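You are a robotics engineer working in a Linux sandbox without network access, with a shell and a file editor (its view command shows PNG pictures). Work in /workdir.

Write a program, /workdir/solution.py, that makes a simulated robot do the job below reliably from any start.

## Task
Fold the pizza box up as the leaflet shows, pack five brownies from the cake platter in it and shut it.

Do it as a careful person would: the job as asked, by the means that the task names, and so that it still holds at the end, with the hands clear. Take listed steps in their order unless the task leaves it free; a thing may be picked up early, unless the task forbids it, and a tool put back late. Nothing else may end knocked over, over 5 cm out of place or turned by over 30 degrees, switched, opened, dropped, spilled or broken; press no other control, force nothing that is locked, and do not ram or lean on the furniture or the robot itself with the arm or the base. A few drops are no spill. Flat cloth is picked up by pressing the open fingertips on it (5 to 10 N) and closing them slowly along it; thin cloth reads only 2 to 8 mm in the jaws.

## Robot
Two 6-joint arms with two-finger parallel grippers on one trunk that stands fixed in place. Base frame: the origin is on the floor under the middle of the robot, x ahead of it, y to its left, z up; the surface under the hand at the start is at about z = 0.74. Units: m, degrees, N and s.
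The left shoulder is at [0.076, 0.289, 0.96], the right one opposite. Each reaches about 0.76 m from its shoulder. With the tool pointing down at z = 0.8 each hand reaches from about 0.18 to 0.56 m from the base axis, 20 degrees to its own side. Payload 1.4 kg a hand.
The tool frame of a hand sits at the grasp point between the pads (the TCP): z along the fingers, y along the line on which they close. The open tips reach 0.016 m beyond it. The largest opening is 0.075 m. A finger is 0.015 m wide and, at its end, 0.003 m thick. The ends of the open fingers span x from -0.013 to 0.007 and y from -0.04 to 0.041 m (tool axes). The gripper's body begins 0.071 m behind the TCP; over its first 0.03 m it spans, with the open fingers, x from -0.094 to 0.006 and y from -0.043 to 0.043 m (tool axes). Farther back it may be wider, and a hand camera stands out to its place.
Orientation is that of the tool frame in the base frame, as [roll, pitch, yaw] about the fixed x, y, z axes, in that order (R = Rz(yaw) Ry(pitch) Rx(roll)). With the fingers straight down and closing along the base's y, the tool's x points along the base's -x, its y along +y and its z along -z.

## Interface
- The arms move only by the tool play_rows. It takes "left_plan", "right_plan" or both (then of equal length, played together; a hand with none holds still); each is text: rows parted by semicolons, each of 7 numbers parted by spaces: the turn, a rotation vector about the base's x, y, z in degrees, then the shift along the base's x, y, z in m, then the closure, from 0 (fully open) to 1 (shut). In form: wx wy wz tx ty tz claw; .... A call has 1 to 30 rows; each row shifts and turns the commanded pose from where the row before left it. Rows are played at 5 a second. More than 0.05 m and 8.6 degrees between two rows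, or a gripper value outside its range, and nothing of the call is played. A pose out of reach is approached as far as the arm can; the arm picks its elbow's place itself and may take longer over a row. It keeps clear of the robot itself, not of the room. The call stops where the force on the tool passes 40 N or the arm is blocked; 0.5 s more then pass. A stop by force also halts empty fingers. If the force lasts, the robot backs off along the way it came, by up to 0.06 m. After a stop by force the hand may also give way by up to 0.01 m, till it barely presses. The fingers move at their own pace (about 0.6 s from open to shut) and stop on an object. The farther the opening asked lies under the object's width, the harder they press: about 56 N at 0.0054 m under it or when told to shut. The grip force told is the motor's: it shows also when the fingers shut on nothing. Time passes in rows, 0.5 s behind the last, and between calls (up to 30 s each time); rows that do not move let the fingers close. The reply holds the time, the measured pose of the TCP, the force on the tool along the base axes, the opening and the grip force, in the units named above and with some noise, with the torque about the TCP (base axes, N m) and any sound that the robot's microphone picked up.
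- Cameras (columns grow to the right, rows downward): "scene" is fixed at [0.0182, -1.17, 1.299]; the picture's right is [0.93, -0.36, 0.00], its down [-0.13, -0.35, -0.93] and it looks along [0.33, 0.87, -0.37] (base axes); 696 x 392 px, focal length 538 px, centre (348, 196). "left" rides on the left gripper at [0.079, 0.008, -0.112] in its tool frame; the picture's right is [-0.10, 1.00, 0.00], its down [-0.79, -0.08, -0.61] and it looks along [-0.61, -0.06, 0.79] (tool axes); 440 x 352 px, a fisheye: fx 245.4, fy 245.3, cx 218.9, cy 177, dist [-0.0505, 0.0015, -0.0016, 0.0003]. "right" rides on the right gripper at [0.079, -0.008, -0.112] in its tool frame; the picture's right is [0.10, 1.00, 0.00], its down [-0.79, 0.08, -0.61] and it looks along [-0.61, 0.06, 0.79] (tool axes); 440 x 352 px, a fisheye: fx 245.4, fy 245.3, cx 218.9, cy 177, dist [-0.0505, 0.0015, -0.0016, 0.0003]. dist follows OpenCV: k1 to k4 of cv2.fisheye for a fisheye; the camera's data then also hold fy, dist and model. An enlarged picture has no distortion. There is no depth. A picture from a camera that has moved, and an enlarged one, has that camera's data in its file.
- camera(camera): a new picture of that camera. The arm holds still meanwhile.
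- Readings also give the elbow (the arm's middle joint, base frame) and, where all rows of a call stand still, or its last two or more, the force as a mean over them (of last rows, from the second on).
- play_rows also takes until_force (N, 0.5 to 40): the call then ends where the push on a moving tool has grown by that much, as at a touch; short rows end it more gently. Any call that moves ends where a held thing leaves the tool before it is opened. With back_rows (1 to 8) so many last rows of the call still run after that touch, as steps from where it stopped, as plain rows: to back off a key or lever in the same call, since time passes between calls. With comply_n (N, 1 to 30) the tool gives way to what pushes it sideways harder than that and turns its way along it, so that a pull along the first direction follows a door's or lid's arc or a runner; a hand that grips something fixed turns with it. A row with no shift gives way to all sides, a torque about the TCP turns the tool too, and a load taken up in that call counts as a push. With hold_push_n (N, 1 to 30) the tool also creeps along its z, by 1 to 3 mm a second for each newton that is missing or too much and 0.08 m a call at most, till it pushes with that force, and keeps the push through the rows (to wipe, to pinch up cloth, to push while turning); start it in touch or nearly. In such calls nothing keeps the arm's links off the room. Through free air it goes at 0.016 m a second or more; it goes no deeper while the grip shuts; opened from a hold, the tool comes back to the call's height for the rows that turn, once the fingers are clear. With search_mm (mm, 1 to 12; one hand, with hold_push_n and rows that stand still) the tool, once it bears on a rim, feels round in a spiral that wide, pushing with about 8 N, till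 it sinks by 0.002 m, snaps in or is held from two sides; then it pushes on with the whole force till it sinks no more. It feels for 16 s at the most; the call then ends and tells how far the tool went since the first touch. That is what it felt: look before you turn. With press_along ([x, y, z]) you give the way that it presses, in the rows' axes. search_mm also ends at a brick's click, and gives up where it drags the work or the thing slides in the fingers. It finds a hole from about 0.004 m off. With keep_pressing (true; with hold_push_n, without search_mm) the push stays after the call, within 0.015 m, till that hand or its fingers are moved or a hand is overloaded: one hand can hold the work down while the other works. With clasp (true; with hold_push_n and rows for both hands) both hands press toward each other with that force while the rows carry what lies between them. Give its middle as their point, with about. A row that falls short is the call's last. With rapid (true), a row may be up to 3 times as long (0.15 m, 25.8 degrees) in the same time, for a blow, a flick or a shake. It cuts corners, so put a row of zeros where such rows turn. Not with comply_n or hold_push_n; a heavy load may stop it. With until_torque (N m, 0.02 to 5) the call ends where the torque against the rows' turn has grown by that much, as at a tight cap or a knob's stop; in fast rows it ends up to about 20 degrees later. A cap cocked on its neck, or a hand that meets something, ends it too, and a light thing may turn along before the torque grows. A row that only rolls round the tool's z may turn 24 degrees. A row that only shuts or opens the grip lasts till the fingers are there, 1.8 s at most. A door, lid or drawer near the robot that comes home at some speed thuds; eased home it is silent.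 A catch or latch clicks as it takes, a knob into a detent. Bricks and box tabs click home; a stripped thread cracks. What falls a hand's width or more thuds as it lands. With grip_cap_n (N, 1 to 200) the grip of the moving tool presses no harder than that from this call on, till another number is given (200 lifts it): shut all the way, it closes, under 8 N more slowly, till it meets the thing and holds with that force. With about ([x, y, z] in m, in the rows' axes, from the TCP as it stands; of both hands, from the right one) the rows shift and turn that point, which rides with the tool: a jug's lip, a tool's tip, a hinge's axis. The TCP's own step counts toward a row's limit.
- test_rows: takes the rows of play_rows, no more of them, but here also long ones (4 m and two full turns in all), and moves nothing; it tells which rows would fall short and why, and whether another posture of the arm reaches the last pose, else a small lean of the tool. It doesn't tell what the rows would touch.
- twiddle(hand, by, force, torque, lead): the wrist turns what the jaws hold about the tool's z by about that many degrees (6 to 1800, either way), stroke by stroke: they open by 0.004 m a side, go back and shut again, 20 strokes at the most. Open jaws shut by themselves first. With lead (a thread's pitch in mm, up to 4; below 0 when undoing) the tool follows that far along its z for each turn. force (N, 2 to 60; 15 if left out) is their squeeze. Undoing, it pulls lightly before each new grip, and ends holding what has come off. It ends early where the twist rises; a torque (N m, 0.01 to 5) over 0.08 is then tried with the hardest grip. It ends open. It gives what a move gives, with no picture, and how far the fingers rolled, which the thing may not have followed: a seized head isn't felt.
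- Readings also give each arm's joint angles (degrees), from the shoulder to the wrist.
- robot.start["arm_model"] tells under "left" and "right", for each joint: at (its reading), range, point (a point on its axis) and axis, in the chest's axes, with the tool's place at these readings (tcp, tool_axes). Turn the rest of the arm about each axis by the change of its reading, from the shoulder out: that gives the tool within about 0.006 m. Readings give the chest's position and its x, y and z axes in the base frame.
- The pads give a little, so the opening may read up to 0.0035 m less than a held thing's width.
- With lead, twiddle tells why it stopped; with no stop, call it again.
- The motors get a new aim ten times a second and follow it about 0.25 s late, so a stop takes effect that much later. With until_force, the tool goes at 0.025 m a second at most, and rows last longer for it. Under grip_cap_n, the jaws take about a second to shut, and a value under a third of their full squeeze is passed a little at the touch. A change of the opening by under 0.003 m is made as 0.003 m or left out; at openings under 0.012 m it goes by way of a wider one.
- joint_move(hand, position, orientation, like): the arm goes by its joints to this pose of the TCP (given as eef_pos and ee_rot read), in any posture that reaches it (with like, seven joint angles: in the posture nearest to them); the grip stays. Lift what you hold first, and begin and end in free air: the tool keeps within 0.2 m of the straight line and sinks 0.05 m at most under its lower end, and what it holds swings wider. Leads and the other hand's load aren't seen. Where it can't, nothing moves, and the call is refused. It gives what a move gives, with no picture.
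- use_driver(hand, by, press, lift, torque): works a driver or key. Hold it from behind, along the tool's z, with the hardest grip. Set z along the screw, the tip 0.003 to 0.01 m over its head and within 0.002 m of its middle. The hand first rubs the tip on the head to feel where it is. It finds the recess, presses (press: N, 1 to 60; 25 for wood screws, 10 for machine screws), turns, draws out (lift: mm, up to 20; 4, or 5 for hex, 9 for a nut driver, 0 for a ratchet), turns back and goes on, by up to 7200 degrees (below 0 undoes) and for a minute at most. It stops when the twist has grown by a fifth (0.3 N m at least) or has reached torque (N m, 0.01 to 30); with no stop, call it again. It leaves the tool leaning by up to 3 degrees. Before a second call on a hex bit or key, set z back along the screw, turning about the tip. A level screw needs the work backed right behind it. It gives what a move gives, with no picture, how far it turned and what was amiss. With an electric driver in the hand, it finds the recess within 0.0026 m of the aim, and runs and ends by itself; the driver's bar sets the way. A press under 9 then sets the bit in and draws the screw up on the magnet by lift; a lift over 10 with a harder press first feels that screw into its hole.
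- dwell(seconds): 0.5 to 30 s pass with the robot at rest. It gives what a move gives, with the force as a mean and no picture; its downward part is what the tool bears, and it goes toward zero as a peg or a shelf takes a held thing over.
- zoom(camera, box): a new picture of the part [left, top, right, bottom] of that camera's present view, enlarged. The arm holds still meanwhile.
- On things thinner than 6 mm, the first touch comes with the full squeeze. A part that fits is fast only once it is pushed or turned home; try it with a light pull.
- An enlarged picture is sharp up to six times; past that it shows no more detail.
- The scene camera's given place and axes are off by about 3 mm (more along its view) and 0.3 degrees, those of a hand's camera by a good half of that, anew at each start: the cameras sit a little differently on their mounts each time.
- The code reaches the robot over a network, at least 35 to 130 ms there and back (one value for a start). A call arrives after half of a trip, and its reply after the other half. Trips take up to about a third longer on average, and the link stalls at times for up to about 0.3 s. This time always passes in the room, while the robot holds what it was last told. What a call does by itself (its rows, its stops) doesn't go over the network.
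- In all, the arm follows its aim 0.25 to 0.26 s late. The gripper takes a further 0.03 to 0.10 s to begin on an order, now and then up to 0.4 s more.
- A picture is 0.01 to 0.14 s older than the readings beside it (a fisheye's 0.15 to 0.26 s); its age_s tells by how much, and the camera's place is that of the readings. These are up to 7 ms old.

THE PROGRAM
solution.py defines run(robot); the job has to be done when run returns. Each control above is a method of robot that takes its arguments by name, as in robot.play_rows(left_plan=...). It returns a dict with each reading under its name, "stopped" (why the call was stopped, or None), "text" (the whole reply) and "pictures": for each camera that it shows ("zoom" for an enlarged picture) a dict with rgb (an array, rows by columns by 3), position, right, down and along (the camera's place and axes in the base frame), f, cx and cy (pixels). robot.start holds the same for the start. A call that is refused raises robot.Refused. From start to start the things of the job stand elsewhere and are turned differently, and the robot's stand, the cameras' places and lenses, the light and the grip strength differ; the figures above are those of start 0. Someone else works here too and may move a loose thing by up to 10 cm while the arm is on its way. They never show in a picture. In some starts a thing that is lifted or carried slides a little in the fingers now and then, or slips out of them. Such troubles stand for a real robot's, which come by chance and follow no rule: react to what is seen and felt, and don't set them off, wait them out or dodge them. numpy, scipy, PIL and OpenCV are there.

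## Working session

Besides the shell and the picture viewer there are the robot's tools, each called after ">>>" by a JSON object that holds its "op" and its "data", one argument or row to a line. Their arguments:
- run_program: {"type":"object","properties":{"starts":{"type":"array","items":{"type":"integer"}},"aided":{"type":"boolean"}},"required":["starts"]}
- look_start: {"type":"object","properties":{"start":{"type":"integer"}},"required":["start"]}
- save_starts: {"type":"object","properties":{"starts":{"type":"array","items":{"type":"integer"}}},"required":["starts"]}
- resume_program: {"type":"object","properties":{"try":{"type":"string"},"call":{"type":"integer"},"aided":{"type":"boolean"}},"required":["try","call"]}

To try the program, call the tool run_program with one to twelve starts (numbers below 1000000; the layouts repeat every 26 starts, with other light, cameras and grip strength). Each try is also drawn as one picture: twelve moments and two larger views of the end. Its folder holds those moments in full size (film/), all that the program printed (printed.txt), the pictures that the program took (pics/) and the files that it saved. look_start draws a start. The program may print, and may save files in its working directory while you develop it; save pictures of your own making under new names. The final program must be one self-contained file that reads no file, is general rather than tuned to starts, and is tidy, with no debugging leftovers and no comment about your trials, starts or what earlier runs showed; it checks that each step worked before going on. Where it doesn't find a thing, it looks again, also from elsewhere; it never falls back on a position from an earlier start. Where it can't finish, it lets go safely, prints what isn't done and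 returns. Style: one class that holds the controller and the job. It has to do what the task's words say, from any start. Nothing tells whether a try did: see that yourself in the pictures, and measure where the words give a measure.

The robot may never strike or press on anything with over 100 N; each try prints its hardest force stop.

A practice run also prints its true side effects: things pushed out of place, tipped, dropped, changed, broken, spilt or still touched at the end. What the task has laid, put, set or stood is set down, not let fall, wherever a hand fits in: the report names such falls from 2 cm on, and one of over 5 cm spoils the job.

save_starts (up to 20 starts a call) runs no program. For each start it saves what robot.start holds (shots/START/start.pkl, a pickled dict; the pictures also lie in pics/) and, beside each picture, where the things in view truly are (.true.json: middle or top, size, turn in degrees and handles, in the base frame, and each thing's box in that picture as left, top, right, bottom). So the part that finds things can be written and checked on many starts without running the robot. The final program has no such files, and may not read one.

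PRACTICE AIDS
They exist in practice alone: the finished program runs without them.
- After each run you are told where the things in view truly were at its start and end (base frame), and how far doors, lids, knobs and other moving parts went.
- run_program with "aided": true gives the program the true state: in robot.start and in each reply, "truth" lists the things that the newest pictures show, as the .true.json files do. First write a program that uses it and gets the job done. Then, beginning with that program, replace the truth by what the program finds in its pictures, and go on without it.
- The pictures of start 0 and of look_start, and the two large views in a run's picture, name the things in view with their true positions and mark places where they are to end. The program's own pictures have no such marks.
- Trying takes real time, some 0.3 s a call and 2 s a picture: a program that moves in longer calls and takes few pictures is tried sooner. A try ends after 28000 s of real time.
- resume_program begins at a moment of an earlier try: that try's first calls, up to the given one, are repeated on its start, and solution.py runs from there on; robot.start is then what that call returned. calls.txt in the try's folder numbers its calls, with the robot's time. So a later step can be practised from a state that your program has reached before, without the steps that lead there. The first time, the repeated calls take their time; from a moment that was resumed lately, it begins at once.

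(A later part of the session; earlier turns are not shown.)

```bash
cd /workdir; cat src/h_pack.py src/i_shut.py src/z_run.py
```

```text
    # ------------------------------------------------------------ packing the brownies

    # Two columns of slots: X, the Y where a brownie comes down, and the Y that it is then moved up to.
    SLOTS = [(x, *ys) for ys in ((-0.045, -0.059), (0.012, -0.009), (0.055, 0.041)) for x in (0.04, -0.04)]
    GENTLE = 2.8                                           # the force with which the jaws feel for a brownie
    HOLD = BROWNIE[0] - 0.0065                             # the opening that holds it firmly, without a dent

    def easiest(self, choices, clear=True, least=-np.inf):
        """The choice whose waypoints are best within reach and clear of the box, or None if none scores the least."""
        rim, best = self.obstacles(), (least, None)
        for choice in sorted(choices, key=lambda choice: choice.cost):
            if 12 - choice.cost > best[0]:
                ways = stack(choice.phases())
                margin = min(self.margin(choice.hand, ways).min(), self.leeway(ways, rim).min() if clear else np.inf)
                best = max(best, (min(margin, 12, 3 * margin) - choice.cost, choice), key=lambda entry: entry[0])
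        return best[1]

    @staticmethod
    def astride(spot, heading, pitch, short, width, up=0.0):
        """The jaws are astride of a brownie that stands on spot, their tips so far short of its middle."""
        tool = attitude(heading, pitch)
        tip = spot + (up + 0.001 + 0.007 * sin(pitch)) * Z - short * turn(Z, heading)[:, 0]
        return Way(tip - tool @ TIP, tool, width, np.zeros(6))

    def pick_ways(self, heading, pitch, short, spot):
        """Waypoints to look at a brownie from higher up and from close by, to stand astride of it and to lift it."""
        at = partial(self.astride, spot, heading, pitch, short)
        return [self.astride(spot, heading, pitch, short + 0.06 * sin(pitch) ** 2, 0.07, 0.11), at(0.07, 0.04), at(0.07), at(self.HOLD, 0.032)]

    def place_ways(self, heading, pitch, short, slot):
        """Waypoints to bring a brownie over a slot, down, up to its neighbour and to let go."""
        origin, axes = self.box_frame()
        down, home = (origin + axes @ vec(slot[0], y, CARD) for y in slot[1:])
        return [self.astride(spot, heading + np.degrees(self.state[BOX][2]), pitch, short, width, up) for spot, width, up in (
            (down, self.HOLD, 0.085), (down, self.HOLD, 0.005), (home, self.HOLD, 0.004), (home, self.HOLD, 0.001), (home, 0.062, 0.001))]

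    def spot_brownie(self, hand, near, reach):
        """Look for the brownie that is nearest to a spot: its spot and yaw, and how its spot shifts with its height."""
        picture = self.snap(hand)
        found = self.find_brownies(hand, picture, near[2] - TABLE, near[:2], vec(reach, reach))
        found = found[(found[:, 3] > 0.6) & (self.is_inside(found) == self.is_inside(near[None]))]
        if not len(found):
            return None
        x, y, yaw, _ = found[np.linalg.norm(found[:, :2] - near[:2], axis=1).argmin()]
        ray = self.eye(hand, picture, self.state)[0] - vec(x, y, near[2] + BROWNIE[2])
        return vec(x, y, near[2]), yaw, ray / ray[2]

    def pick(self, spot, yaw):
        """Lift the brownie that is near a spot. Tells which hand holds it and how, or None."""
        boxed = self.is_inside(spot[None])[0]              # in the box, its neighbours lie along Y
        for _ in range(3):
            turns = (0,) if spot[0] > self.platter_edge else (0, 90, -90)
            choice = self.easiest([
                Choice(0.12 * pitch + 0.4 * abs(skew) + 500 * short + 0.01 * abs(quarter) + 8 * boxed * abs(cos(yaw + quarter)), hand,
                       partial(self.pick_ways, yaw + quarter + skew, pitch, short, spot))
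                for hand, quarter, skew, pitch, short in product(HANDS, turns, (0, 7, -7, 14, -14), range(8, 57, 6), (0, 0.009))], least=-30)
            if not choice:
                return None
            hand, grip = choice.hand, choice.phases.args[:3]
            self.park(OTHER[hand])
            self.glide(hand, choice.phases()[0], 0.01)
            first = self.spot_brownie(hand, spot, 0.03 if boxed else 0.12)
            if not first:
                return None
            planned, (spot, yaw, slope) = vec(*spot[:2], yaw / 400), first
            if np.abs(planned - [*spot[:2], yaw / 400]).max() > 0.03:
                continue
            self.settle({hand: self.pick_ways(*grip, spot)[1:2]}, 0.004)
            second = self.spot_brownie(hand, spot, 0.04)
            if not second:
                continue
            parallax = second[2] - slope                   # the two views differ if the hand's height is not as reckoned
            rise = np.clip(parallax @ (spot - second[0]) / (parallax @ parallax + 0.1), -0.008, 0.008)
            if np.linalg.norm(spot - second[0] - rise * parallax) > 0.014:
                continue
            spot = second[0] + second[2] * [rise, rise, np.clip(rise, -0.004, 0.002)]
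            _, close, around, up = self.pick_ways(*grip, spot)
            self.settle({hand: [close]}, 0.003)
            self.move({hand: [around]}, step=0.015, still=1)
            self.set_jaws(hand, 0, self.GENTLE)
            if 0.034 < self.width(hand) < 0.053:
                self.set_jaws(hand, self.HOLD)
                self.settle({hand: [up]}, 0.008, step=0.02)
                if self.holds(hand):
                    return hand, *grip[1:]
            self.set_jaws(hand, around.width)
            self.move({hand: [lifted(around, 0.075)]})
        return None

    def set_jaws(self, hand, width, cap=200):
        """Tell the jaws an opening in one go: part of the way shut, they would squeeze a soft thing too hard."""
        self.move({hand: [self.aim[hand]._replace(width=width)] * 2}, step=1, still=2, grip_cap_n=cap)

    def holds(self, hand):
        return self.reading[hand + '_gripper_force'] > 1.2

    def carry_ways(self, start, above, share, height, aside):
        """Waypoints to carry a brownie at some height to beside the box, with this share of the hand's turn, and then
        over the wall to a waypoint. It crosses the wall from so far aside of that waypoint."""
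        origin, axes = self.box_frame()
        along = (above.tcp + above.tool @ TIP - origin) @ axes[:, 1] + aside
        beside = self.way(vec(0.16, along, height), axes.T @ between(start, above, share).tool, above.width)
        begin, over = (lifted(way, max((to.tcp + to.tool @ TIP - way.tcp - way.tool @ TIP)[2], 0))
                       for way, to in ((start, beside), (beside, above)))
        return [between(*ends, part) for ends in ((begin, beside), (over, above)) for part in np.linspace(0, 1, 5)]

    def carry(self, hand, above):
        """Take the brownie that a hand holds to a waypoint over the box. It stays low till it is beside the box."""
        start = self.aim[hand]
        if self.in_box(hand, TIP)[0][0] > 0.15:
            ways = self.easiest([
                Choice(100 * height + 30 * aside - share, hand, partial(self.carry_ways, start, above, share, height, aside * SIDE[hand]))
                for share, height, aside in product((0, 0.3, 0.6, 1), (0.045, 0.065, 0.09, 0.13), (0, 0.04, 0.08, 0.13, 0.19))]).phases()
            self.move({hand: [ways[0], ways[4]]})
            over = ways[5]
        else:
            over = self.over_the_box(hand, above)[0]
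        if self.holds(hand):
            self.settle({hand: [over]}, 0.01, step=0.025)
            self.settle({hand: [above]}, 0.005)

    def place(self, hand, picked, short, slot):
        """Set the brownie that a hand holds, picked at some pitch, down in a slot. Tells whether it was held till then."""
        choice = self.easiest([Choice(0.2 * abs(pitch - picked) + 0.1 * pitch, hand, partial(self.place_ways, heading, pitch, short, slot))
                               for heading, pitch in product((90, -90), range(0, 46, 5))])
        above, down, *home, released = choice.phases()
        self.carry(hand, above)
        if self.holds(hand):
            self.move({hand: [down]}, step=0.02, still=1)
        held = self.holds(hand)
        if held:
            self.move({hand: home}, step=0.01, still=1)
        self.set_jaws(hand, released.width)
        self.move({hand: [lifted(self.aim[hand], 0.08)]})
        self.disturb(0.002, 0.5)
        return held

    def on_floor(self, brownies):
        """Where brownies (rows that begin with x, y) are in the box frame."""
        origin, axes = self.box_frame()
        return (brownies[:, :2] - origin[:2]) @ axes[:2, :2]

    def is_inside(self, brownies):
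        return np.abs(self.on_floor(brownies)).max(1) < 0.09

    def is_packed(self, brownies):
        """Which brownies lie in one of the box's columns, clear of where the lid's wings and flap go."""
        across, along = self.on_floor(brownies).T
        return (np.abs(np.abs(across) - 0.04) < 0.02) & (np.abs(along + 0.008) < 0.069)

    def look_in(self, hand):
        """The brownies that are seen in the box."""
        choice = self.easiest([Choice(0.1 * pitch + 2 * np.linalg.norm(rotvec_of(attitude(heading) @ self.aim[hand].tool.T)), hand,
                                      lambda tool=attitude(heading, pitch): [self.way(NONE, tool, OPEN, 0.21 * Z)])
                               for heading, pitch in product((90, 45, 0, -45, -90), (0, 10, 20, 30))])
        self.glide(hand, choice.phases()[0])
        found = self.find_brownies(hand, self.look(hand), CARD, self.state[BOX][:2], vec(0.11, 0.11))
        return found[self.is_inside(found)]

    def note_brownies(self, hand, picture):
        """Add the brownies that a picture shows outside the box to those that are known."""
        for brownie in self.find_brownies(hand, self.without_gripper(hand, picture), PLATTER, vec(0.48, 0), vec(0.3, 0.42)):
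            if brownie[3] > 0.6 and not self.is_inside(brownie[None])[0]:
                self.loose = [known for known in self.loose if np.linalg.norm(known[:2] - brownie[:2]) > 0.042] + [brownie]

    def seek_brownies(self):
        """Look over the platter and the table with both hands; if no brownie shows, look along the box's sides, too."""
        self.loose, middle = [], self.state[BOX][0]
        for views in ([(min(self.platter_edge - 0.17, 0.48), 0.1, 0.24, -10, 35), (0.33, 0.1, 0.24, -10, 0)],
                      [(middle + 0.14, 0.19, 0.2, -80, 0), (max(middle - 0.12, 0.27), 0.22, 0.2, -80, 0)]):
            for hand, view in product(HANDS, views):
                self.overhead(hand, *view)
                self.note_brownies(hand, self.snap(hand))
            if self.loose:
                return

    def pack(self):
        """Bring brownies into the box till five are seen in it. One that has slipped in or lies out of line is set down anew."""
        inside, slipped, self.loose, tidied = np.zeros((0, 4)), np.zeros(0, bool), [], 0
        for _ in range(18):
            settled = self.is_packed(inside) & ~slipped | (tidied > 3)
            taken, astray = self.on_floor(inside[settled]), inside[~settled & (inside[:, 3] > 0.6)]
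            free = [slot for slot in self.SLOTS if np.all(np.any(np.abs(taken - slot[:2]) > (0.062, 0.046), 1))]
            if len(taken) >= 5:
                return
            if not self.loose and not len(astray):
                self.seek_brownies()
            self.loose.sort(key=lambda brownie: -brownie[1])
            if not free or not (self.loose or len(astray)):
                break
            x, y, yaw, _ = astray[0] if len(astray) else self.loose.pop()
            tidied += len(astray) > 0
            held = self.pick(vec(x, y, TABLE + (PLATTER if x > self.platter_edge else 0.002)), yaw)
            lost = bool(held) and not self.place(*held, free[0])
            inside = self.look_in(held[0] if held else 'left' if y > 0 else 'right')
            slipped = lost & (np.linalg.norm(self.on_floor(inside)[:, None] - taken, axis=-1).min(1, initial=1) > 0.025)
        if len(inside) < 5:
            raise GiveUp('only %d brownies are in the box' % len(inside))

    # ------------------------------------------------------------ shutting the lid

    def shut_phases(self, across, pitch):
        """Waypoints to come behind the lid, to stand it up, to lead its wings and then its flap in, to press it down
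        and to come away."""
        rest, bent, at = self.angle('back wall'), self.angle('lid'), partial(self.lid_way, across, pitch)
        over = [at(*step, push=2) for step in ((92, 28, 0.13, 58), (92, 42, 0.12, 50), (92, 55, 0.11, 40), (90, 68, 0.105, 32))
                if sum(step[:2]) > min(rest + bent, 150)]
        if rest + bent < 60:                               # the hand comes under the lid as low as the table lets it
            come = [at(19, 0, 0.225, 72, 0.03), at(19, 0, 0.165, 72, 0.011)]
            rise = [at(*step, push=1) for step in ((30, 0, 0.165, 72), *self.RISE)] + [at(90, 9, 0.14, 64, push=0.5)]
        else:
            come, rise = [at(rest, bent, 0.12, np.interp(rest + bent, (100, 160), (64, 32)), off) for off in (0.06, 0.02)], []
        return [come, rise, over, [at(90, bent, 0.105, lean, push=2) for bent, lean in ((73, 29), (77, 27), (81, 25), (86, 23))],
                [at(90, 90, 0.105, 22, push=push) for push in (3, 8)], [at(90, 90, 0.105, 22, off) for off in (0.004, 0.03, 0.12)]]

    def lid_path(self, across, pitch):
        return [way for phase in self.shut_phases(across, pitch) for way in phase[:1] + phase[-1:]]

    def in_front(self, *steps):
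        """Waypoints of the left hand's shut fingers in front of the box, from steps of y and z in mm and their lean."""
        return {'left': [self.way(vec(0, y, z) / 1000, turn(X, -lean) @ attitude(), 0) for y, z, lean in steps]}

    def at_flap(self, *steps):
        """Waypoints of the left fingers at the flap, from steps of the lid's angle and mm ahead of and below its edge."""
        return self.in_front(*[(193 * np.sin(np.radians(bent)) - 101.5 + ahead, max(193 * np.cos(np.radians(bent)) + 52 - below, 62), 32)
                               for bent, ahead, below in steps])

    def tuck_flap(self, deeper, ajar, tuck, press):
        """Push the flap in near its end with the left fingers, lower the lid with them and press it shut.
        If the flap does not go in behind the front wall, the lid is let up again before the flap is bent out."""
        bent = np.degrees(np.arccos(np.clip((self.in_box('right', TIP)[0][2] - 0.0543) / 0.105, 0.2, 0.5)))
        self.settle(self.at_flap((bent, 52, 26)), 0.003, step=0.02)
        self.move(self.at_flap((bent, 24, 33), (bent, -3 - deeper, 38)), step=0.008, still=1)
        self.move({'right': tuck, **self.at_flap(*[(low, ahead - deeper, 36) for low, ahead in ((73, -4), (77, -4), (81, -2), (86, 3))])},
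                  step=0.005, still=2)
        if self.in_box('right', TIP)[0][2] < 0.072:
            self.move(self.in_front((130, 76, 32)), step=0.025)
            self.move({'right': press[:1]}, step=0.01, still=2)
            if 0.042 < self.in_box('right', TIP)[0][2] < 0.06:
                self.move({'right': press}, step=0.01, still=SET)
                return True
        self.settle({'right': [ajar._replace(wrench=np.zeros(6))], **self.in_front((135, 70, 30))}, 0.003, step=0.01)
        return False

    def lower_lid(self):
        """Push the lid over with the right hand, while the left one steadies the box and then tucks the flap in.
        Tells whether the lid was felt to go down."""
        lying = self.angle('back wall') + self.angle('lid') < 60
        self.park('right')
        if lying:
            self.take_box(28, 0.03)
            place = vec(max(0.35, self.table_edge + 0.08), 0.15, 0)
            if np.linalg.norm((place - self.state[BOX]) * [1, 0.8, 0.2]) > 0.015:
                self.slide('left', place)
            self.hold_still(12, 28)
        choice = self.easiest([Choice(60 * abs(across) + 0.1 * pitch, 'right', partial(self.lid_path, across, pitch))
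                               for across, pitch in product((0, 0.025, 0.05, -0.03, -0.06), (0, 12, 24))], False)
        come, rise, over, tuck, press, away = self.shut_phases(*choice.phases.args)
        self.glide('right', lifted(come[0], 0.12 * lying))
        if not self.settle({'right': come}, 0.005) and self.miss('right', come[-1]) > 0.02:
            raise GiveUp('the lid is out of reach')
        if lying:
            self.move({'right': rise}, step=0.016, still=1)
            self.leave_box(28, 0.03)
        self.settle(self.in_front((125, 70, 38), (112, 27, 38)), 0.004, step=0.02)
        self.move(self.in_front((106, 27, 38)), step=0.01)
        self.move({'right': over}, step=0.012, still=1)
        self.move(self.in_front((135, 35, 38)), step=0.02)
        tucked = any(self.tuck_flap(deeper, over[-1], tuck, press) for deeper in (0, 6, 12, 3, 9))
        self.settle({'right': away, **self.in_front((200, 150, 30))}, 0.03, step=0.012)
        self.disturb(0.008, 3)
        return tucked

    def shut(self):
        """Shut the lid till it is felt and seen to lie level, with the brownies hidden."""
        for _ in range(2):
            if not self.lower_lid():
                raise GiveUp('the flap does not go in')
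            self.park('right')
            picture = self.inspect({'back wall': (88, 4), 'lid': (80, 12)})
            showing = np.sum(self.find_brownies('left', picture, CARD, self.state[BOX][:2], vec(0.07, 0.07))[:, 3] > 0.65)
            if showing > 3:
                break
            if showing < 2 and self.angle('back wall') + self.angle('lid') > 171:
                return
        raise GiveUp('the lid does not stay shut')

    # ------------------------------------------------------------ the whole job

    def retire(self):
        """Let go of the box and take both hands out of the way."""
        self.move({'right': [self.aim['right']._replace(width=OPEN, wrench=np.zeros(6))]} if self.holding else
                  {hand: [self.aim[hand]] for hand in HANDS}, still=1, grip_cap_n=200)
        if self.holding:
            self.settle({'right': [lifted(self.aim['right'], 0.05)]}, 0.03)
            self.park('right')
            self.reset(TILT, 0, 0)
            self.leave_box()
        self.let_go()
        for hand in HANDS:
            self.park(hand)

    def steps(self):
        return [('find the blank and the brownies', self.survey), ('fold the sides up', self.fold_sides),
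                ('stand the sides upright', self.flatten_sides), ('fold the ears in', self.fold_ears),
                ('roll the front wall over the ears', self.fold_front_wall),
                ('crease the back wall, the wings and the flap', self.fold_lid), ('pack five brownies', self.pack),
                ('shut the lid', self.shut)]

    def run(self):
        steps = self.steps()
        try:
            while steps:
                steps[0][1]()
                del steps[0]
        except (GiveUp, self.robot.Refused) as trouble:
            print('Stopped: %s. Not done: %s.' % (trouble, '; '.join(name for name, _ in steps)))
        self.retire()


def run(robot):
    PizzaBoxJob(robot).run()
```

>>> {"op": "run_program", "data": {
  "starts": [26,27,28,29,30,31,32,33,34,35,93,98],
  "aided": true
}}

```text
start 26: the program ran to its end; ended at 191 s after 126 calls; force stops 0; side effects: none; picture: runs/103_start26/film.png
truly, at the start (base frame, m): pizza box middle [0.428, -0.04, 0.741], turned -177.0 degrees; brownie middle [0.615, -0.2, 0.757], turned -87.0 degrees; pizza box inside top [0.428, -0.041, 0.743], turned -177.0 degrees; brownie middle [0.616, -0.122, 0.757], turned -88.0 degrees; brownie middle [0.614, 0.033, 0.757], turned -92.0 degrees; brownie middle [0.616, 0.11, 0.757], turned -87.0 degrees; brownie middle [0.615, -0.045, 0.757], turned -91.0 degrees; pizza box right back ear middle [0.313, -0.173, 0.741], turned to 0.0 degrees (shut 90.0, open 0.0); pizza box right side middle [0.306, -0.046, 0.741], turned to 0.0 degrees (shut 90.0, open 0.0); pizza box back wall middle [0.435, -0.167, 0.741], turned to -0.0 degrees (shut 90.0, open 0.0); pizza box right lid wing middle [0.33, -0.298, 0.741], turned to 0.0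 degrees (shut 90.0, open 0.0); pizza box lid middle [0.441, -0.289, 0.741], turned to 0.0 degrees (shut 90.0, open 0.0); pizza box right front ear middle [0.299, 0.081, 0.741], turned to -0.0 degrees (shut 90.0, open 0.0); pizza box front wall middle [0.421, 0.088, 0.741], turned to -0.0 degrees (shut 90.0, open 0.0); pizza box left back ear middle [0.557, -0.16, 0.741], turned to 0.0 degrees (shut 90.0, open 0.0); pizza box left side middle [0.55, -0.033, 0.741], turned to 0.0 degrees (shut 90.0, open 0.0)
truly, at the end (base frame, m): pizza box middle [0.431, -0.039, 0.741], turned -177.0 degrees; brownie middle [0.47, -0.101, 0.753], turned 3.0 degrees; pizza box inside top [0.431, -0.04, 0.743], turned -177.0 degrees; brownie middle [0.393, -0.101, 0.753], turned 3.0 degrees; brownie middle [0.471, -0.046, 0.753], turned 4.0 degrees; brownie middle [0.393, -0.044, 0.753], turned -177.0 degrees; brownie middle [0.469, 0.012, 0.753], turned -177.0 degrees; pizza box right lid wing middle [0.332, -0.297, 0.742], turned to 0.0 degrees (shut 90.0, open 0.0); pizza box lid flap middle [0.45, -0.405, 0.741], turned to 0.0 degrees (shut 90.0, open 0.0); pizza box lid middle [0.444, -0.288, 0.741], turned to -0.0 degrees (shut 90.0, open 0.0); pizza box right back ear middle [0.316, -0.172, 0.742], turned to 0.0 degrees (shut 90.0, open 0.0); pizza box left lid wing middle [0.556, -0.285, 0.742], turned to 0.0 degrees (shut 90.0, open 0.0); pizza box back wall middle [0.438, -0.166, 0.741], turned to 0.0 degrees (shut 90.0, open 0.0); pizza box inner wall middle [0.422, 0.146, 0.742], turned to -0.0 degrees (shut 90.0, open 0.0); pizza box wall top middle [0.423, 0.117, 0.742], turned to -0.0 degrees (shut 90.0, open 0.0); pizza box right front ear middle [0.303, 0.082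, 0.742], turned to 0.0 degrees (shut 90.0, open 0.0)
truly, parts that move: pizza box right back ear turns from 90 (shut) to 0 (open) degrees: 0 at the start, 0 to 0 on the way, 0 at the end; pizza box right side turns from 90 (shut) to 0 (open) degrees: 0 at the start, 0 to 0 on the way, 0 at the end; pizza box back wall turns from 90 (shut) to 0 (open) degrees: -0 at the start, -0 to -0 on the way, 0 at the end; pizza box right lid wing turns from 90 (shut) to 0 (open) degrees: 0 at the start, 0 to 0 on the way, 0 at the end; pizza box lid turns from 90 (shut) to 0 (open) degrees: 0 at the start, 0 to 0 on the way, -0 at the end; pizza box right front ear turns from 90 (shut) to 0 (open) degrees: -0 at the start, -0 to -0 on the way, 0 at the end; pizza box front wall turns from 90 (shut) to 0 (open) degrees: -0 at the start, -0 to -0 on the way, 0 at the end; pizza box left back ear turns from 90 (shut) to 0 (open) degrees: 0 at the start, 0 to 0 on the way, 0 at the end
stage1 #17 t24; packed #124 t187; MARK stop #124 t187 ; MARK end #126 t191 ;

start 27: the program ran to its end; ended at 264 s after 180 calls; force stops 0; side effects: brownie broken; brownie broken; picture: runs/103_start27/film.png
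truly, at the start (base frame, m): pizza box middle [0.325, -0.022, 0.741], turned 175.0 degrees; brownie middle [0.565, 0.005, 0.757], turned -91.0 degrees; pizza box inside top [0.325, -0.024, 0.743], turned 175.0 degrees; brownie middle [0.564, 0.083, 0.757], turned -92.0 degrees; brownie middle [0.566, -0.072, 0.757], turned -88.0 degrees; brownie middle [0.566, 0.16, 0.757], turned -87.0 degrees; brownie middle [0.565, -0.15, 0.757], turned -87.0 degrees; pizza box back wall middle [0.314, -0.149, 0.741], turned to -0.0 degrees (shut 90.0, open 0.0); pizza box right front ear middle [0.214, 0.115, 0.741], turned to -0.0 degrees (shut 90.0, open 0.0); pizza box front wall middle [0.336, 0.105, 0.741], turned to -0.0 degrees (shut 90.0, open 0.0); pizza box wall top middle [0.338, 0.133, 0.741], turned to -0.0 degrees (shut 90.0, open 0.0); pizza box lid middle [0.304, -0.27, 0.741], turned to 0.0 degrees (shut 90.0, open 0.0); pizza box right back ear middle [0.193, -0.138, 0.741], turned to 0.0 degrees (shut 90.0, open 0.0); pizza box inner wall middle [0.341, 0.162, 0.741], turned to 0.0 degrees (shut 90.0, open 0.0); pizza box right side middle [0.203, -0.012, 0.741], turned to 0.0 degrees (shut 90.0, open 0.0); pizza box right lid wing middle [0.192, -0.264, 0.741], turned to 0.0 degrees (shut 90.0, open 0.0)
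truly, at the end (base frame, m): pizza box middle [0.327, -0.022, 0.741], turned 175.0 degrees; brownie middle [0.359, -0.091, 0.753], turned -4.0 degrees; pizza box inside top [0.326, -0.024, 0.743], turned 175.0 degrees; brownie middle [0.28, -0.081, 0.753], turned -5.0 degrees; brownie middle [0.37, -0.028, 0.753], turned 175.0 degrees; brownie middle [0.291, -0.02, 0.753], turned 175.0 degrees; brownie middle [0.376, 0.017, 0.763], turned 175.0 degrees; pizza box lid flap middle [0.295, -0.388, 0.741], turned to 0.0 degrees (shut 90.0, open 0.0); pizza box lid middle [0.305, -0.27, 0.741], turned to -0.0 degrees (shut 90.0, open 0.0); pizza box left lid wing middle [0.417, -0.284, 0.742], turned to 0.0 degrees (shut 90.0, open 0.0); pizza box right lid wing middle [0.193, -0.264, 0.741], turned to -0.0 degrees (shut 90.0, open 0.0); pizza box inner wall middle [0.342, 0.162, 0.742], turned to -0.0 degrees (shut 90.0, open 0.0); pizza box back wall middle [0.316, -0.149, 0.741], turned to 0.0 degrees (shut 90.0, open 0.0); pizza box left back ear middle [0.437, -0.159, 0.742], turned to 0.0 degrees (shut 90.0, open 0.0); pizza box wall top middle [0.34, 0.133, 0.742], turned to -0.0 degrees (shut 90.0, open 0.0); pizza box right back ear middle [0.194, -0.138, 0.742], turned to 0.0 degrees (shut 90.0, open 0.0)
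truly, parts that move: pizza box back wall turns from 90 (shut) to 0 (open) degrees: -0 at the start, -0 to -0 on the way, 0 at the end; pizza box right front ear turns from 90 (shut) to 0 (open) degrees: -0 at the start, -0 to -0 on the way, 0 at the end; pizza box front wall turns from 90 (shut) to 0 (open) degrees: -0 at the start, -0 to -0 on the way, 0 at the end; pizza box wall top turns from 90 (shut) to 0 (open) degrees: -0 at the start, -0 to -0 on the way, -0 at the end; pizza box lid turns from 90 (shut) to 0 (open) degrees: 0 at the start, 0 to 0 on the way, -0 at the end; pizza box right back ear turns from 90 (shut) to 0 (open) degrees: 0 at the start, 0 to 0 on the way, 0 at the end; pizza box inner wall turns from 90 (shut) to 0 (open) degrees: 0 at the start, 0 to 0 on the way, -0 at the end; pizza box right side turns from 90 (shut) to 0 (open) degrees: 0 at the start, 0 to 0 on the way, 0 at the end
stage1 #17 t22; packed #178 t260; MARK stop #178 t260 ; MARK end #180 t264 ;

start 28: the program ran to its end; ended at 200 s after 129 calls; force stops 0; side effects: none; picture: runs/103_start28/film.png
truly, at the start (base frame, m): pizza box middle [0.351, -0.021, 0.741], turned 173.0 degrees; brownie middle [0.563, -0.164, 0.757], turned -88.0 degrees; pizza box inside top [0.351, -0.023, 0.743], turned 173.0 degrees; brownie middle [0.562, 0.069, 0.757], turned -87.0 degrees; brownie middle [0.562, -0.086, 0.757], turned -91.0 degrees; brownie middle [0.562, -0.241, 0.757], turned -87.0 degrees; brownie middle [0.561, -0.009, 0.757], turned -92.0 degrees; pizza box right front ear middle [0.246, 0.12, 0.741], turned to -0.0 degrees (shut 90.0, open 0.0); pizza box right side middle [0.23, -0.006, 0.741], turned to 0.0 degrees (shut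 90.0, open 0.0); pizza box front wall middle [0.367, 0.105, 0.741], turned to -0.0 degrees (shut 90.0, open 0.0); pizza box lid flap middle [0.305, -0.385, 0.741], turned to 0.0 degrees (shut 90.0, open 0.0); pizza box wall top middle [0.371, 0.134, 0.741], turned to -0.0 degrees (shut 90.0, open 0.0); pizza box inner wall middle [0.374, 0.162, 0.741], turned to 0.0 degrees (shut 90.0, open 0.0); pizza box right back ear middle [0.214, -0.132, 0.741], turned to 0.0 degrees (shut 90.0, open 0.0); pizza box right lid wing middle [0.208, -0.258, 0.741], turned to 0.0 degrees (shut 90.0, open 0.0); pizza box lid middle [0.32, -0.269, 0.741], turned to 0.0 degrees (shut 90.0, open 0.0)
truly, at the end (base frame, m): pizza box middle [0.355, -0.021, 0.741], turned 173.0 degrees; brownie middle [0.382, -0.086, 0.753], turned -7.0 degrees; pizza box inside top [0.355, -0.023, 0.743], turned 173.0 degrees; brownie middle [0.303, -0.073, 0.753], turned -8.0 degrees; brownie middle [0.393, -0.034, 0.753], turned -7.0 degrees; brownie middle [0.313, -0.023, 0.753], turned -7.0 degrees; brownie middle [0.402, 0.017, 0.753], turned 172.0 degrees; pizza box lid flap middle [0.308, -0.385, 0.741], turned to 0.0 degrees (shut 90.0, open 0.0); pizza box lid middle [0.323, -0.268, 0.741], turned to -0.0 degrees (shut 90.0, open 0.0); pizza box right lid wing middle [0.212, -0.257, 0.742], turned to 0.0 degrees (shut 90.0, open 0.0); pizza box left lid wing middle [0.434, -0.286, 0.742], turned to 0.0 degrees (shut 90.0, open 0.0); pizza box back wall middle [0.339, -0.147, 0.741], turned to 0.0 degrees (shut 90.0, open 0.0); pizza box inner wall middle [0.378, 0.162, 0.742], turned to -0.0 degrees (shut 90.0, open 0.0); pizza box right back ear middle [0.218, -0.131, 0.742], turned to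 0.0 degrees (shut 90.0, open 0.0); pizza box left back ear middle [0.46, -0.162, 0.742], turned to 0.0 degrees (shut 90.0, open 0.0); pizza box wall top middle [0.375, 0.134, 0.742], turned to -0.0 degrees (shut 90.0, open 0.0)
truly, parts that move: pizza box right front ear turns from 90 (shut) to 0 (open) degrees: -0 at the start, -0 to -0 on the way, 0 at the end; pizza box right side turns from 90 (shut) to 0 (open) degrees: 0 at the start, 0 to 0 on the way, 0 at the end; pizza box front wall turns from 90 (shut) to 0 (open) degrees: -0 at the start, -0 to -0 on the way, 0 at the end; pizza box lid flap turns from 90 (shut) to 0 (open) degrees: 0 at the start, 0 to 0 on the way, 0 at the end; pizza box wall top turns from 90 (shut) to 0 (open) degrees: -0 at the start, -0 to -0 on the way, -0 at the end; pizza box inner wall turns from 90 (shut) to 0 (open) degrees: 0 at the start, 0 to 0 on the way, -0 at the end; pizza box right back ear turns from 90 (shut) to 0 (open) degrees: 0 at the start, 0 to 0 on the way, 0 at the end; pizza box right lid wing turns from 90 (shut) to 0 (open) degrees: 0 at the start, 0 to 0 on the way, 0 at the end
stage1 #17 t23; packed #127 t196; MARK stop #127 t196 ; MARK end #129 t200 ;

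start 29: the program ran to its end; ended at 275 s after 184 calls; force stops 0; side effects: brownie broken; picture: runs/103_start29/film.png
truly, at the start (base frame, m): pizza box middle [0.379, -0.087, 0.741], turned 165.0 degrees; brownie middle [0.616, 0.11, 0.757], turned -87.0 degrees; pizza box inside top [0.379, -0.089, 0.743], turned 165.0 degrees; brownie middle [0.615, -0.2, 0.757], turned -87.0 degrees; brownie middle [0.615, -0.045, 0.757], turned -91.0 degrees; brownie middle [0.614, 0.033, 0.757], turned -92.0 degrees; brownie middle [0.616, -0.122, 0.757], turned -88.0 degrees; pizza box back wall middle [0.346, -0.21, 0.741], turned to -0.0 degrees (shut 90.0, open 0.0); pizza box right front ear middle [0.295, 0.068, 0.741], turned to -0.0 degrees (shut 90.0, open 0.0); pizza box inner wall middle [0.428, 0.091, 0.741], turned to 0.0 degrees (shut 90.0, open 0.0); pizza box wall top middle [0.42, 0.064, 0.741], turned to -0.0 degrees (shut 90.0, open 0.0); pizza box right back ear middle [0.228, -0.177, 0.741], turned to 0.0 degrees (shut 90.0, open 0.0); pizza box left back ear middle [0.464, -0.242, 0.741], turned to 0.0 degrees (shut 90.0, open 0.0); pizza box front wall middle [0.413, 0.036, 0.741], turned to -0.0 degrees (shut 90.0, open 0.0); pizza box right side middle [0.262, -0.055, 0.741], turned to -0.0 degrees (shut 90.0, open 0.0); pizza box left side middle [0.497, -0.119, 0.741], turned to 0.0 degrees (shut 90.0, open 0.0)
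truly, at the end (base frame, m): pizza box middle [0.382, -0.088, 0.741], turned 165.0 degrees; brownie middle [0.404, -0.152, 0.753], turned -15.0 degrees; pizza box inside top [0.381, -0.09, 0.743], turned 165.0 degrees; brownie middle [0.326, -0.134, 0.753], turned -15.0 degrees; brownie middle [0.419, -0.106, 0.753], turned -15.0 degrees; brownie middle [0.344, -0.076, 0.753], turned 164.0 degrees; brownie middle [0.433, -0.055, 0.753], turned 165.0 degrees; pizza box lid flap middle [0.285, -0.442, 0.741], turned to 0.0 degrees (shut 90.0, open 0.0); pizza box lid middle [0.316, -0.329, 0.742], turned to -0.0 degrees (shut 90.0, open 0.0); pizza box left lid wing middle [0.423, -0.362, 0.742], turned to 0.0 degrees (shut 90.0, open 0.0); pizza box right lid wing middle [0.207, -0.302, 0.742], turned to -0.0 degrees (shut 90.0, open 0.0); pizza box back wall middle [0.348, -0.211, 0.741], turned to 0.0 degrees (shut 90.0, open 0.0); pizza box left back ear middle [0.466, -0.243, 0.742], turned to 0.0 degrees (shut 90.0, open 0.0); pizza box right back ear middle [0.231, -0.178, 0.742], turned to 0.0 degrees (shut 90.0, open 0.0); pizza box left side middle [0.5, -0.121, 0.742], turned to 0.0 degrees (shut 90.0, open 0.0)
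truly, parts that move: pizza box back wall turns from 90 (shut) to 0 (open) degrees: -0 at the start, -0 to -0 on the way, 0 at the end; pizza box right front ear turns from 90 (shut) to 0 (open) degrees: -0 at the start, -0 to -0 on the way, 0 at the end; pizza box inner wall turns from 90 (shut) to 0 (open) degrees: 0 at the start, 0 to 0 on the way, -0 at the end; pizza box wall top turns from 90 (shut) to 0 (open) degrees: -0 at the start, -0 to -0 on the way, -0 at the end; pizza box right back ear turns from 90 (shut) to 0 (open) degrees: 0 at the start, 0 to 0 on the way, 0 at the end; pizza box left back ear turns from 90 (shut) to 0 (open) degrees: 0 at the start, 0 to 0 on the way, 0 at the end; pizza box front wall turns from 90 (shut) to 0 (open) degrees: -0 at the start, -0 to -0 on the way, 0 at the end; pizza box right side turns from 90 (shut) to 0 (open) degrees: -0 at the start, -0 to -0 on the way, 0 at the end
stage1 #17 t22; packed #182 t270; MARK stop #182 t270 ; MARK end #184 t275 ;

start 30: the program ran to its end; ended at 191 s after 130 calls; force stops 0; side effects: none; picture: runs/103_start30/film.png
truly, at the start (base frame, m): pizza box middle [0.474, 0.182, 0.741], turned 177.0 degrees; brownie middle [0.665, -0.1, 0.757], turned -87.0 degrees; pizza box inside top [0.474, 0.181, 0.743], turned 177.0 degrees; brownie middle [0.666, -0.022, 0.757], turned -88.0 degrees; brownie middle [0.665, 0.055, 0.757], turned -91.0 degrees; brownie middle [0.664, 0.133, 0.757], turned -92.0 degrees; brownie middle [0.666, 0.21, 0.757], turned -87.0 degrees; pizza box right side middle [0.352, 0.188, 0.741], turned to 0.0 degrees (shut 90.0, open 0.0); pizza box right back ear middle [0.346, 0.062, 0.741], turned to 0.0 degrees (shut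 90.0, open 0.0); pizza box right front ear middle [0.359, 0.316, 0.741], turned to -0.0 degrees (shut 90.0, open 0.0); pizza box back wall middle [0.468, 0.055, 0.741], turned to -0.0 degrees (shut 90.0, open 0.0); pizza box right lid wing middle [0.35, -0.065, 0.741], turned to 0.0 degrees (shut 90.0, open 0.0); pizza box front wall middle [0.48, 0.309, 0.741], turned to -0.0 degrees (shut 90.0, open 0.0); pizza box wall top middle [0.482, 0.338, 0.741], turned to -0.0 degrees (shut 90.0, open 0.0); pizza box lid middle [0.462, -0.067, 0.741], turned to 0.0 degrees (shut 90.0, open 0.0); pizza box inner wall middle [0.483, 0.367, 0.741], turned to 0.0 degrees (shut 90.0, open 0.0)
truly, at the end (base frame, m): pizza box middle [0.475, 0.182, 0.741], turned 177.0 degrees; brownie middle [0.511, 0.121, 0.753], turned -2.0 degrees; pizza box inside top [0.475, 0.181, 0.743], turned 177.0 degrees; brownie middle [0.434, 0.123, 0.753], turned -2.0 degrees; brownie middle [0.514, 0.169, 0.753], turned 177.0 degrees; brownie middle [0.434, 0.178, 0.753], turned 177.0 degrees; brownie middle [0.518, 0.218, 0.753], turned 177.0 degrees; pizza box right front ear middle [0.36, 0.316, 0.742], turned to 0.0 degrees (shut 90.0, open 0.0); pizza box inner wall middle [0.484, 0.367, 0.742], turned to -0.0 degrees (shut 90.0, open 0.0); pizza box wall top middle [0.483, 0.338, 0.742], turned to -0.0 degrees (shut 90.0, open 0.0); pizza box front wall middle [0.481, 0.309, 0.742], turned to 0.0 degrees (shut 90.0, open 0.0); pizza box right side middle [0.353, 0.188, 0.741], turned to 0.0 degrees (shut 90.0, open 0.0); pizza box lid flap middle [0.457, -0.184, 0.741], turned to 0.0 degrees (shut 90.0, open 0.0); pizza box left front ear middle [0.603, 0.304, 0.742], turned to 0.0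 degrees (shut 90.0, open 0.0)
truly, parts that move: pizza box right side turns from 90 (shut) to 0 (open) degrees: 0 at the start, 0 to 0 on the way, 0 at the end; pizza box right back ear turns from 90 (shut) to 0 (open) degrees: 0 at the start, 0 to 0 on the way, 0 at the end; pizza box right front ear turns from 90 (shut) to 0 (open) degrees: -0 at the start, -0 to -0 on the way, 0 at the end; pizza box back wall turns from 90 (shut) to 0 (open) degrees: -0 at the start, -0 to -0 on the way, 0 at the end; pizza box right lid wing turns from 90 (shut) to 0 (open) degrees: 0 at the start, 0 to 0 on the way, 0 at the end; pizza box front wall turns from 90 (shut) to 0 (open) degrees: -0 at the start, -0 to -0 on the way, 0 at the end; pizza box wall top turns from 90 (shut) to 0 (open) degrees: -0 at the start, -0 to -0 on the way, -0 at the end; pizza box lid turns from 90 (shut) to 0 (open) degrees: 0 at the start, 0 to 0 on the way, 0 at the end
stage1 #17 t22; packed #128 t188; MARK stop #128 t188 ; MARK end #130 t191 ;

start 31: the program ran to its end; ended at 211 s after 141 calls; force stops 0; side effects: brownie broken; picture: runs/103_start31/film.png
truly, at the start (base frame, m): pizza box middle [0.426, -0.003, 0.741], turned -179.0 degrees; brownie middle [0.616, 0.11, 0.757], turned -87.0 degrees; pizza box inside top [0.426, -0.005, 0.743], turned -179.0 degrees; brownie middle [0.616, -0.122, 0.757], turned -88.0 degrees; brownie middle [0.615, -0.2, 0.757], turned -87.0 degrees; brownie middle [0.614, 0.033, 0.757], turned -92.0 degrees; brownie middle [0.615, -0.045, 0.757], turned -91.0 degrees; pizza box right front ear middle [0.3, 0.121, 0.741], turned to -0.0 degrees (shut 90.0, open 0.0); pizza box right back ear middle [0.307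, -0.133, 0.741], turned to 0.0 degrees (shut 90.0, open 0.0); pizza box right lid wing middle [0.32, -0.259, 0.741], turned to 0.0 degrees (shut 90.0, open 0.0); pizza box wall top middle [0.422, 0.153, 0.741], turned to -0.0 degrees (shut 90.0, open 0.0); pizza box front wall middle [0.422, 0.124, 0.741], turned to -0.0 degrees (shut 90.0, open 0.0); pizza box inner wall middle [0.421, 0.181, 0.741], turned to 0.0 degrees (shut 90.0, open 0.0); pizza box back wall middle [0.429, -0.13, 0.741], turned to -0.0 degrees (shut 90.0, open 0.0); pizza box right side middle [0.303, -0.006, 0.741], turned to 0.0 degrees (shut 90.0, open 0.0); pizza box lid middle [0.432, -0.252, 0.741], turned to 0.0 degrees (shut 90.0, open 0.0)
truly, at the end (base frame, m): pizza box middle [0.429, -0.003, 0.741], turned -179.0 degrees; brownie middle [0.464, -0.065, 0.753], turned -1.0 degrees; pizza box inside top [0.429, -0.005, 0.743], turned -179.0 degrees; brownie middle [0.392, -0.058, 0.753], turned 2.0 degrees; brownie middle [0.47, -0.005, 0.753], turned 2.0 degrees; brownie middle [0.387, -0.002, 0.753], turned -179.0 degrees; brownie middle [0.468, 0.046, 0.753], turned -179.0 degrees; pizza box lid flap middle [0.438, -0.37, 0.741], turned to 0.0 degrees (shut 90.0, open 0.0); pizza box right lid wing middle [0.323, -0.259, 0.742], turned to 0.0 degrees (shut 90.0, open 0.0); pizza box lid middle [0.435, -0.253, 0.741], turned to -0.0 degrees (shut 90.0, open 0.0); pizza box inner wall middle [0.425, 0.181, 0.742], turned to -0.0 degrees (shut 90.0, open 0.0); pizza box left lid wing middle [0.547, -0.253, 0.742], turned to 0.0 degrees (shut 90.0, open 0.0); pizza box right back ear middle [0.31, -0.133, 0.742], turned to 0.0 degrees (shut 90.0, open 0.0); pizza box wall top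 middle [0.425, 0.153, 0.742], turned to -0.0 degrees (shut 90.0, open 0.0); pizza box right front ear middle [0.304, 0.121, 0.742], turned to 0.0 degrees (shut 90.0, open 0.0); pizza box back wall middle [0.432, -0.131, 0.741], turned to 0.0 degrees (shut 90.0, open 0.0)
truly, parts that move: pizza box right front ear turns from 90 (shut) to 0 (open) degrees: -0 at the start, -0 to -0 on the way, 0 at the end; pizza box right back ear turns from 90 (shut) to 0 (open) degrees: 0 at the start, 0 to 0 on the way, 0 at the end; pizza box right lid wing turns from 90 (shut) to 0 (open) degrees: 0 at the start, 0 to 0 on the way, 0 at the end; pizza box wall top turns from 90 (shut) to 0 (open) degrees: -0 at the start, -0 to -0 on the way, -0 at the end; pizza box front wall turns from 90 (shut) to 0 (open) degrees: -0 at the start, -0 to -0 on the way, 0 at the end; pizza box inner wall turns from 90 (shut) to 0 (open) degrees: 0 at the start, 0 to 0 on the way, -0 at the end; pizza box back wall turns from 90 (shut) to 0 (open) degrees: -0 at the start, -0 to -0 on the way, 0 at the end; pizza box right side turns from 90 (shut) to 0 (open) degrees: 0 at the start, 0 to 0 on the way, 0 at the end
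stage1 #17 t23; packed #139 t207; MARK stop #139 t207 ; MARK end #141 t211 ;

start 32: the program ran to its end; ended at 238 s after 156 calls; force stops 0; side effects: brownie broken; picture: runs/103_start32/film.png
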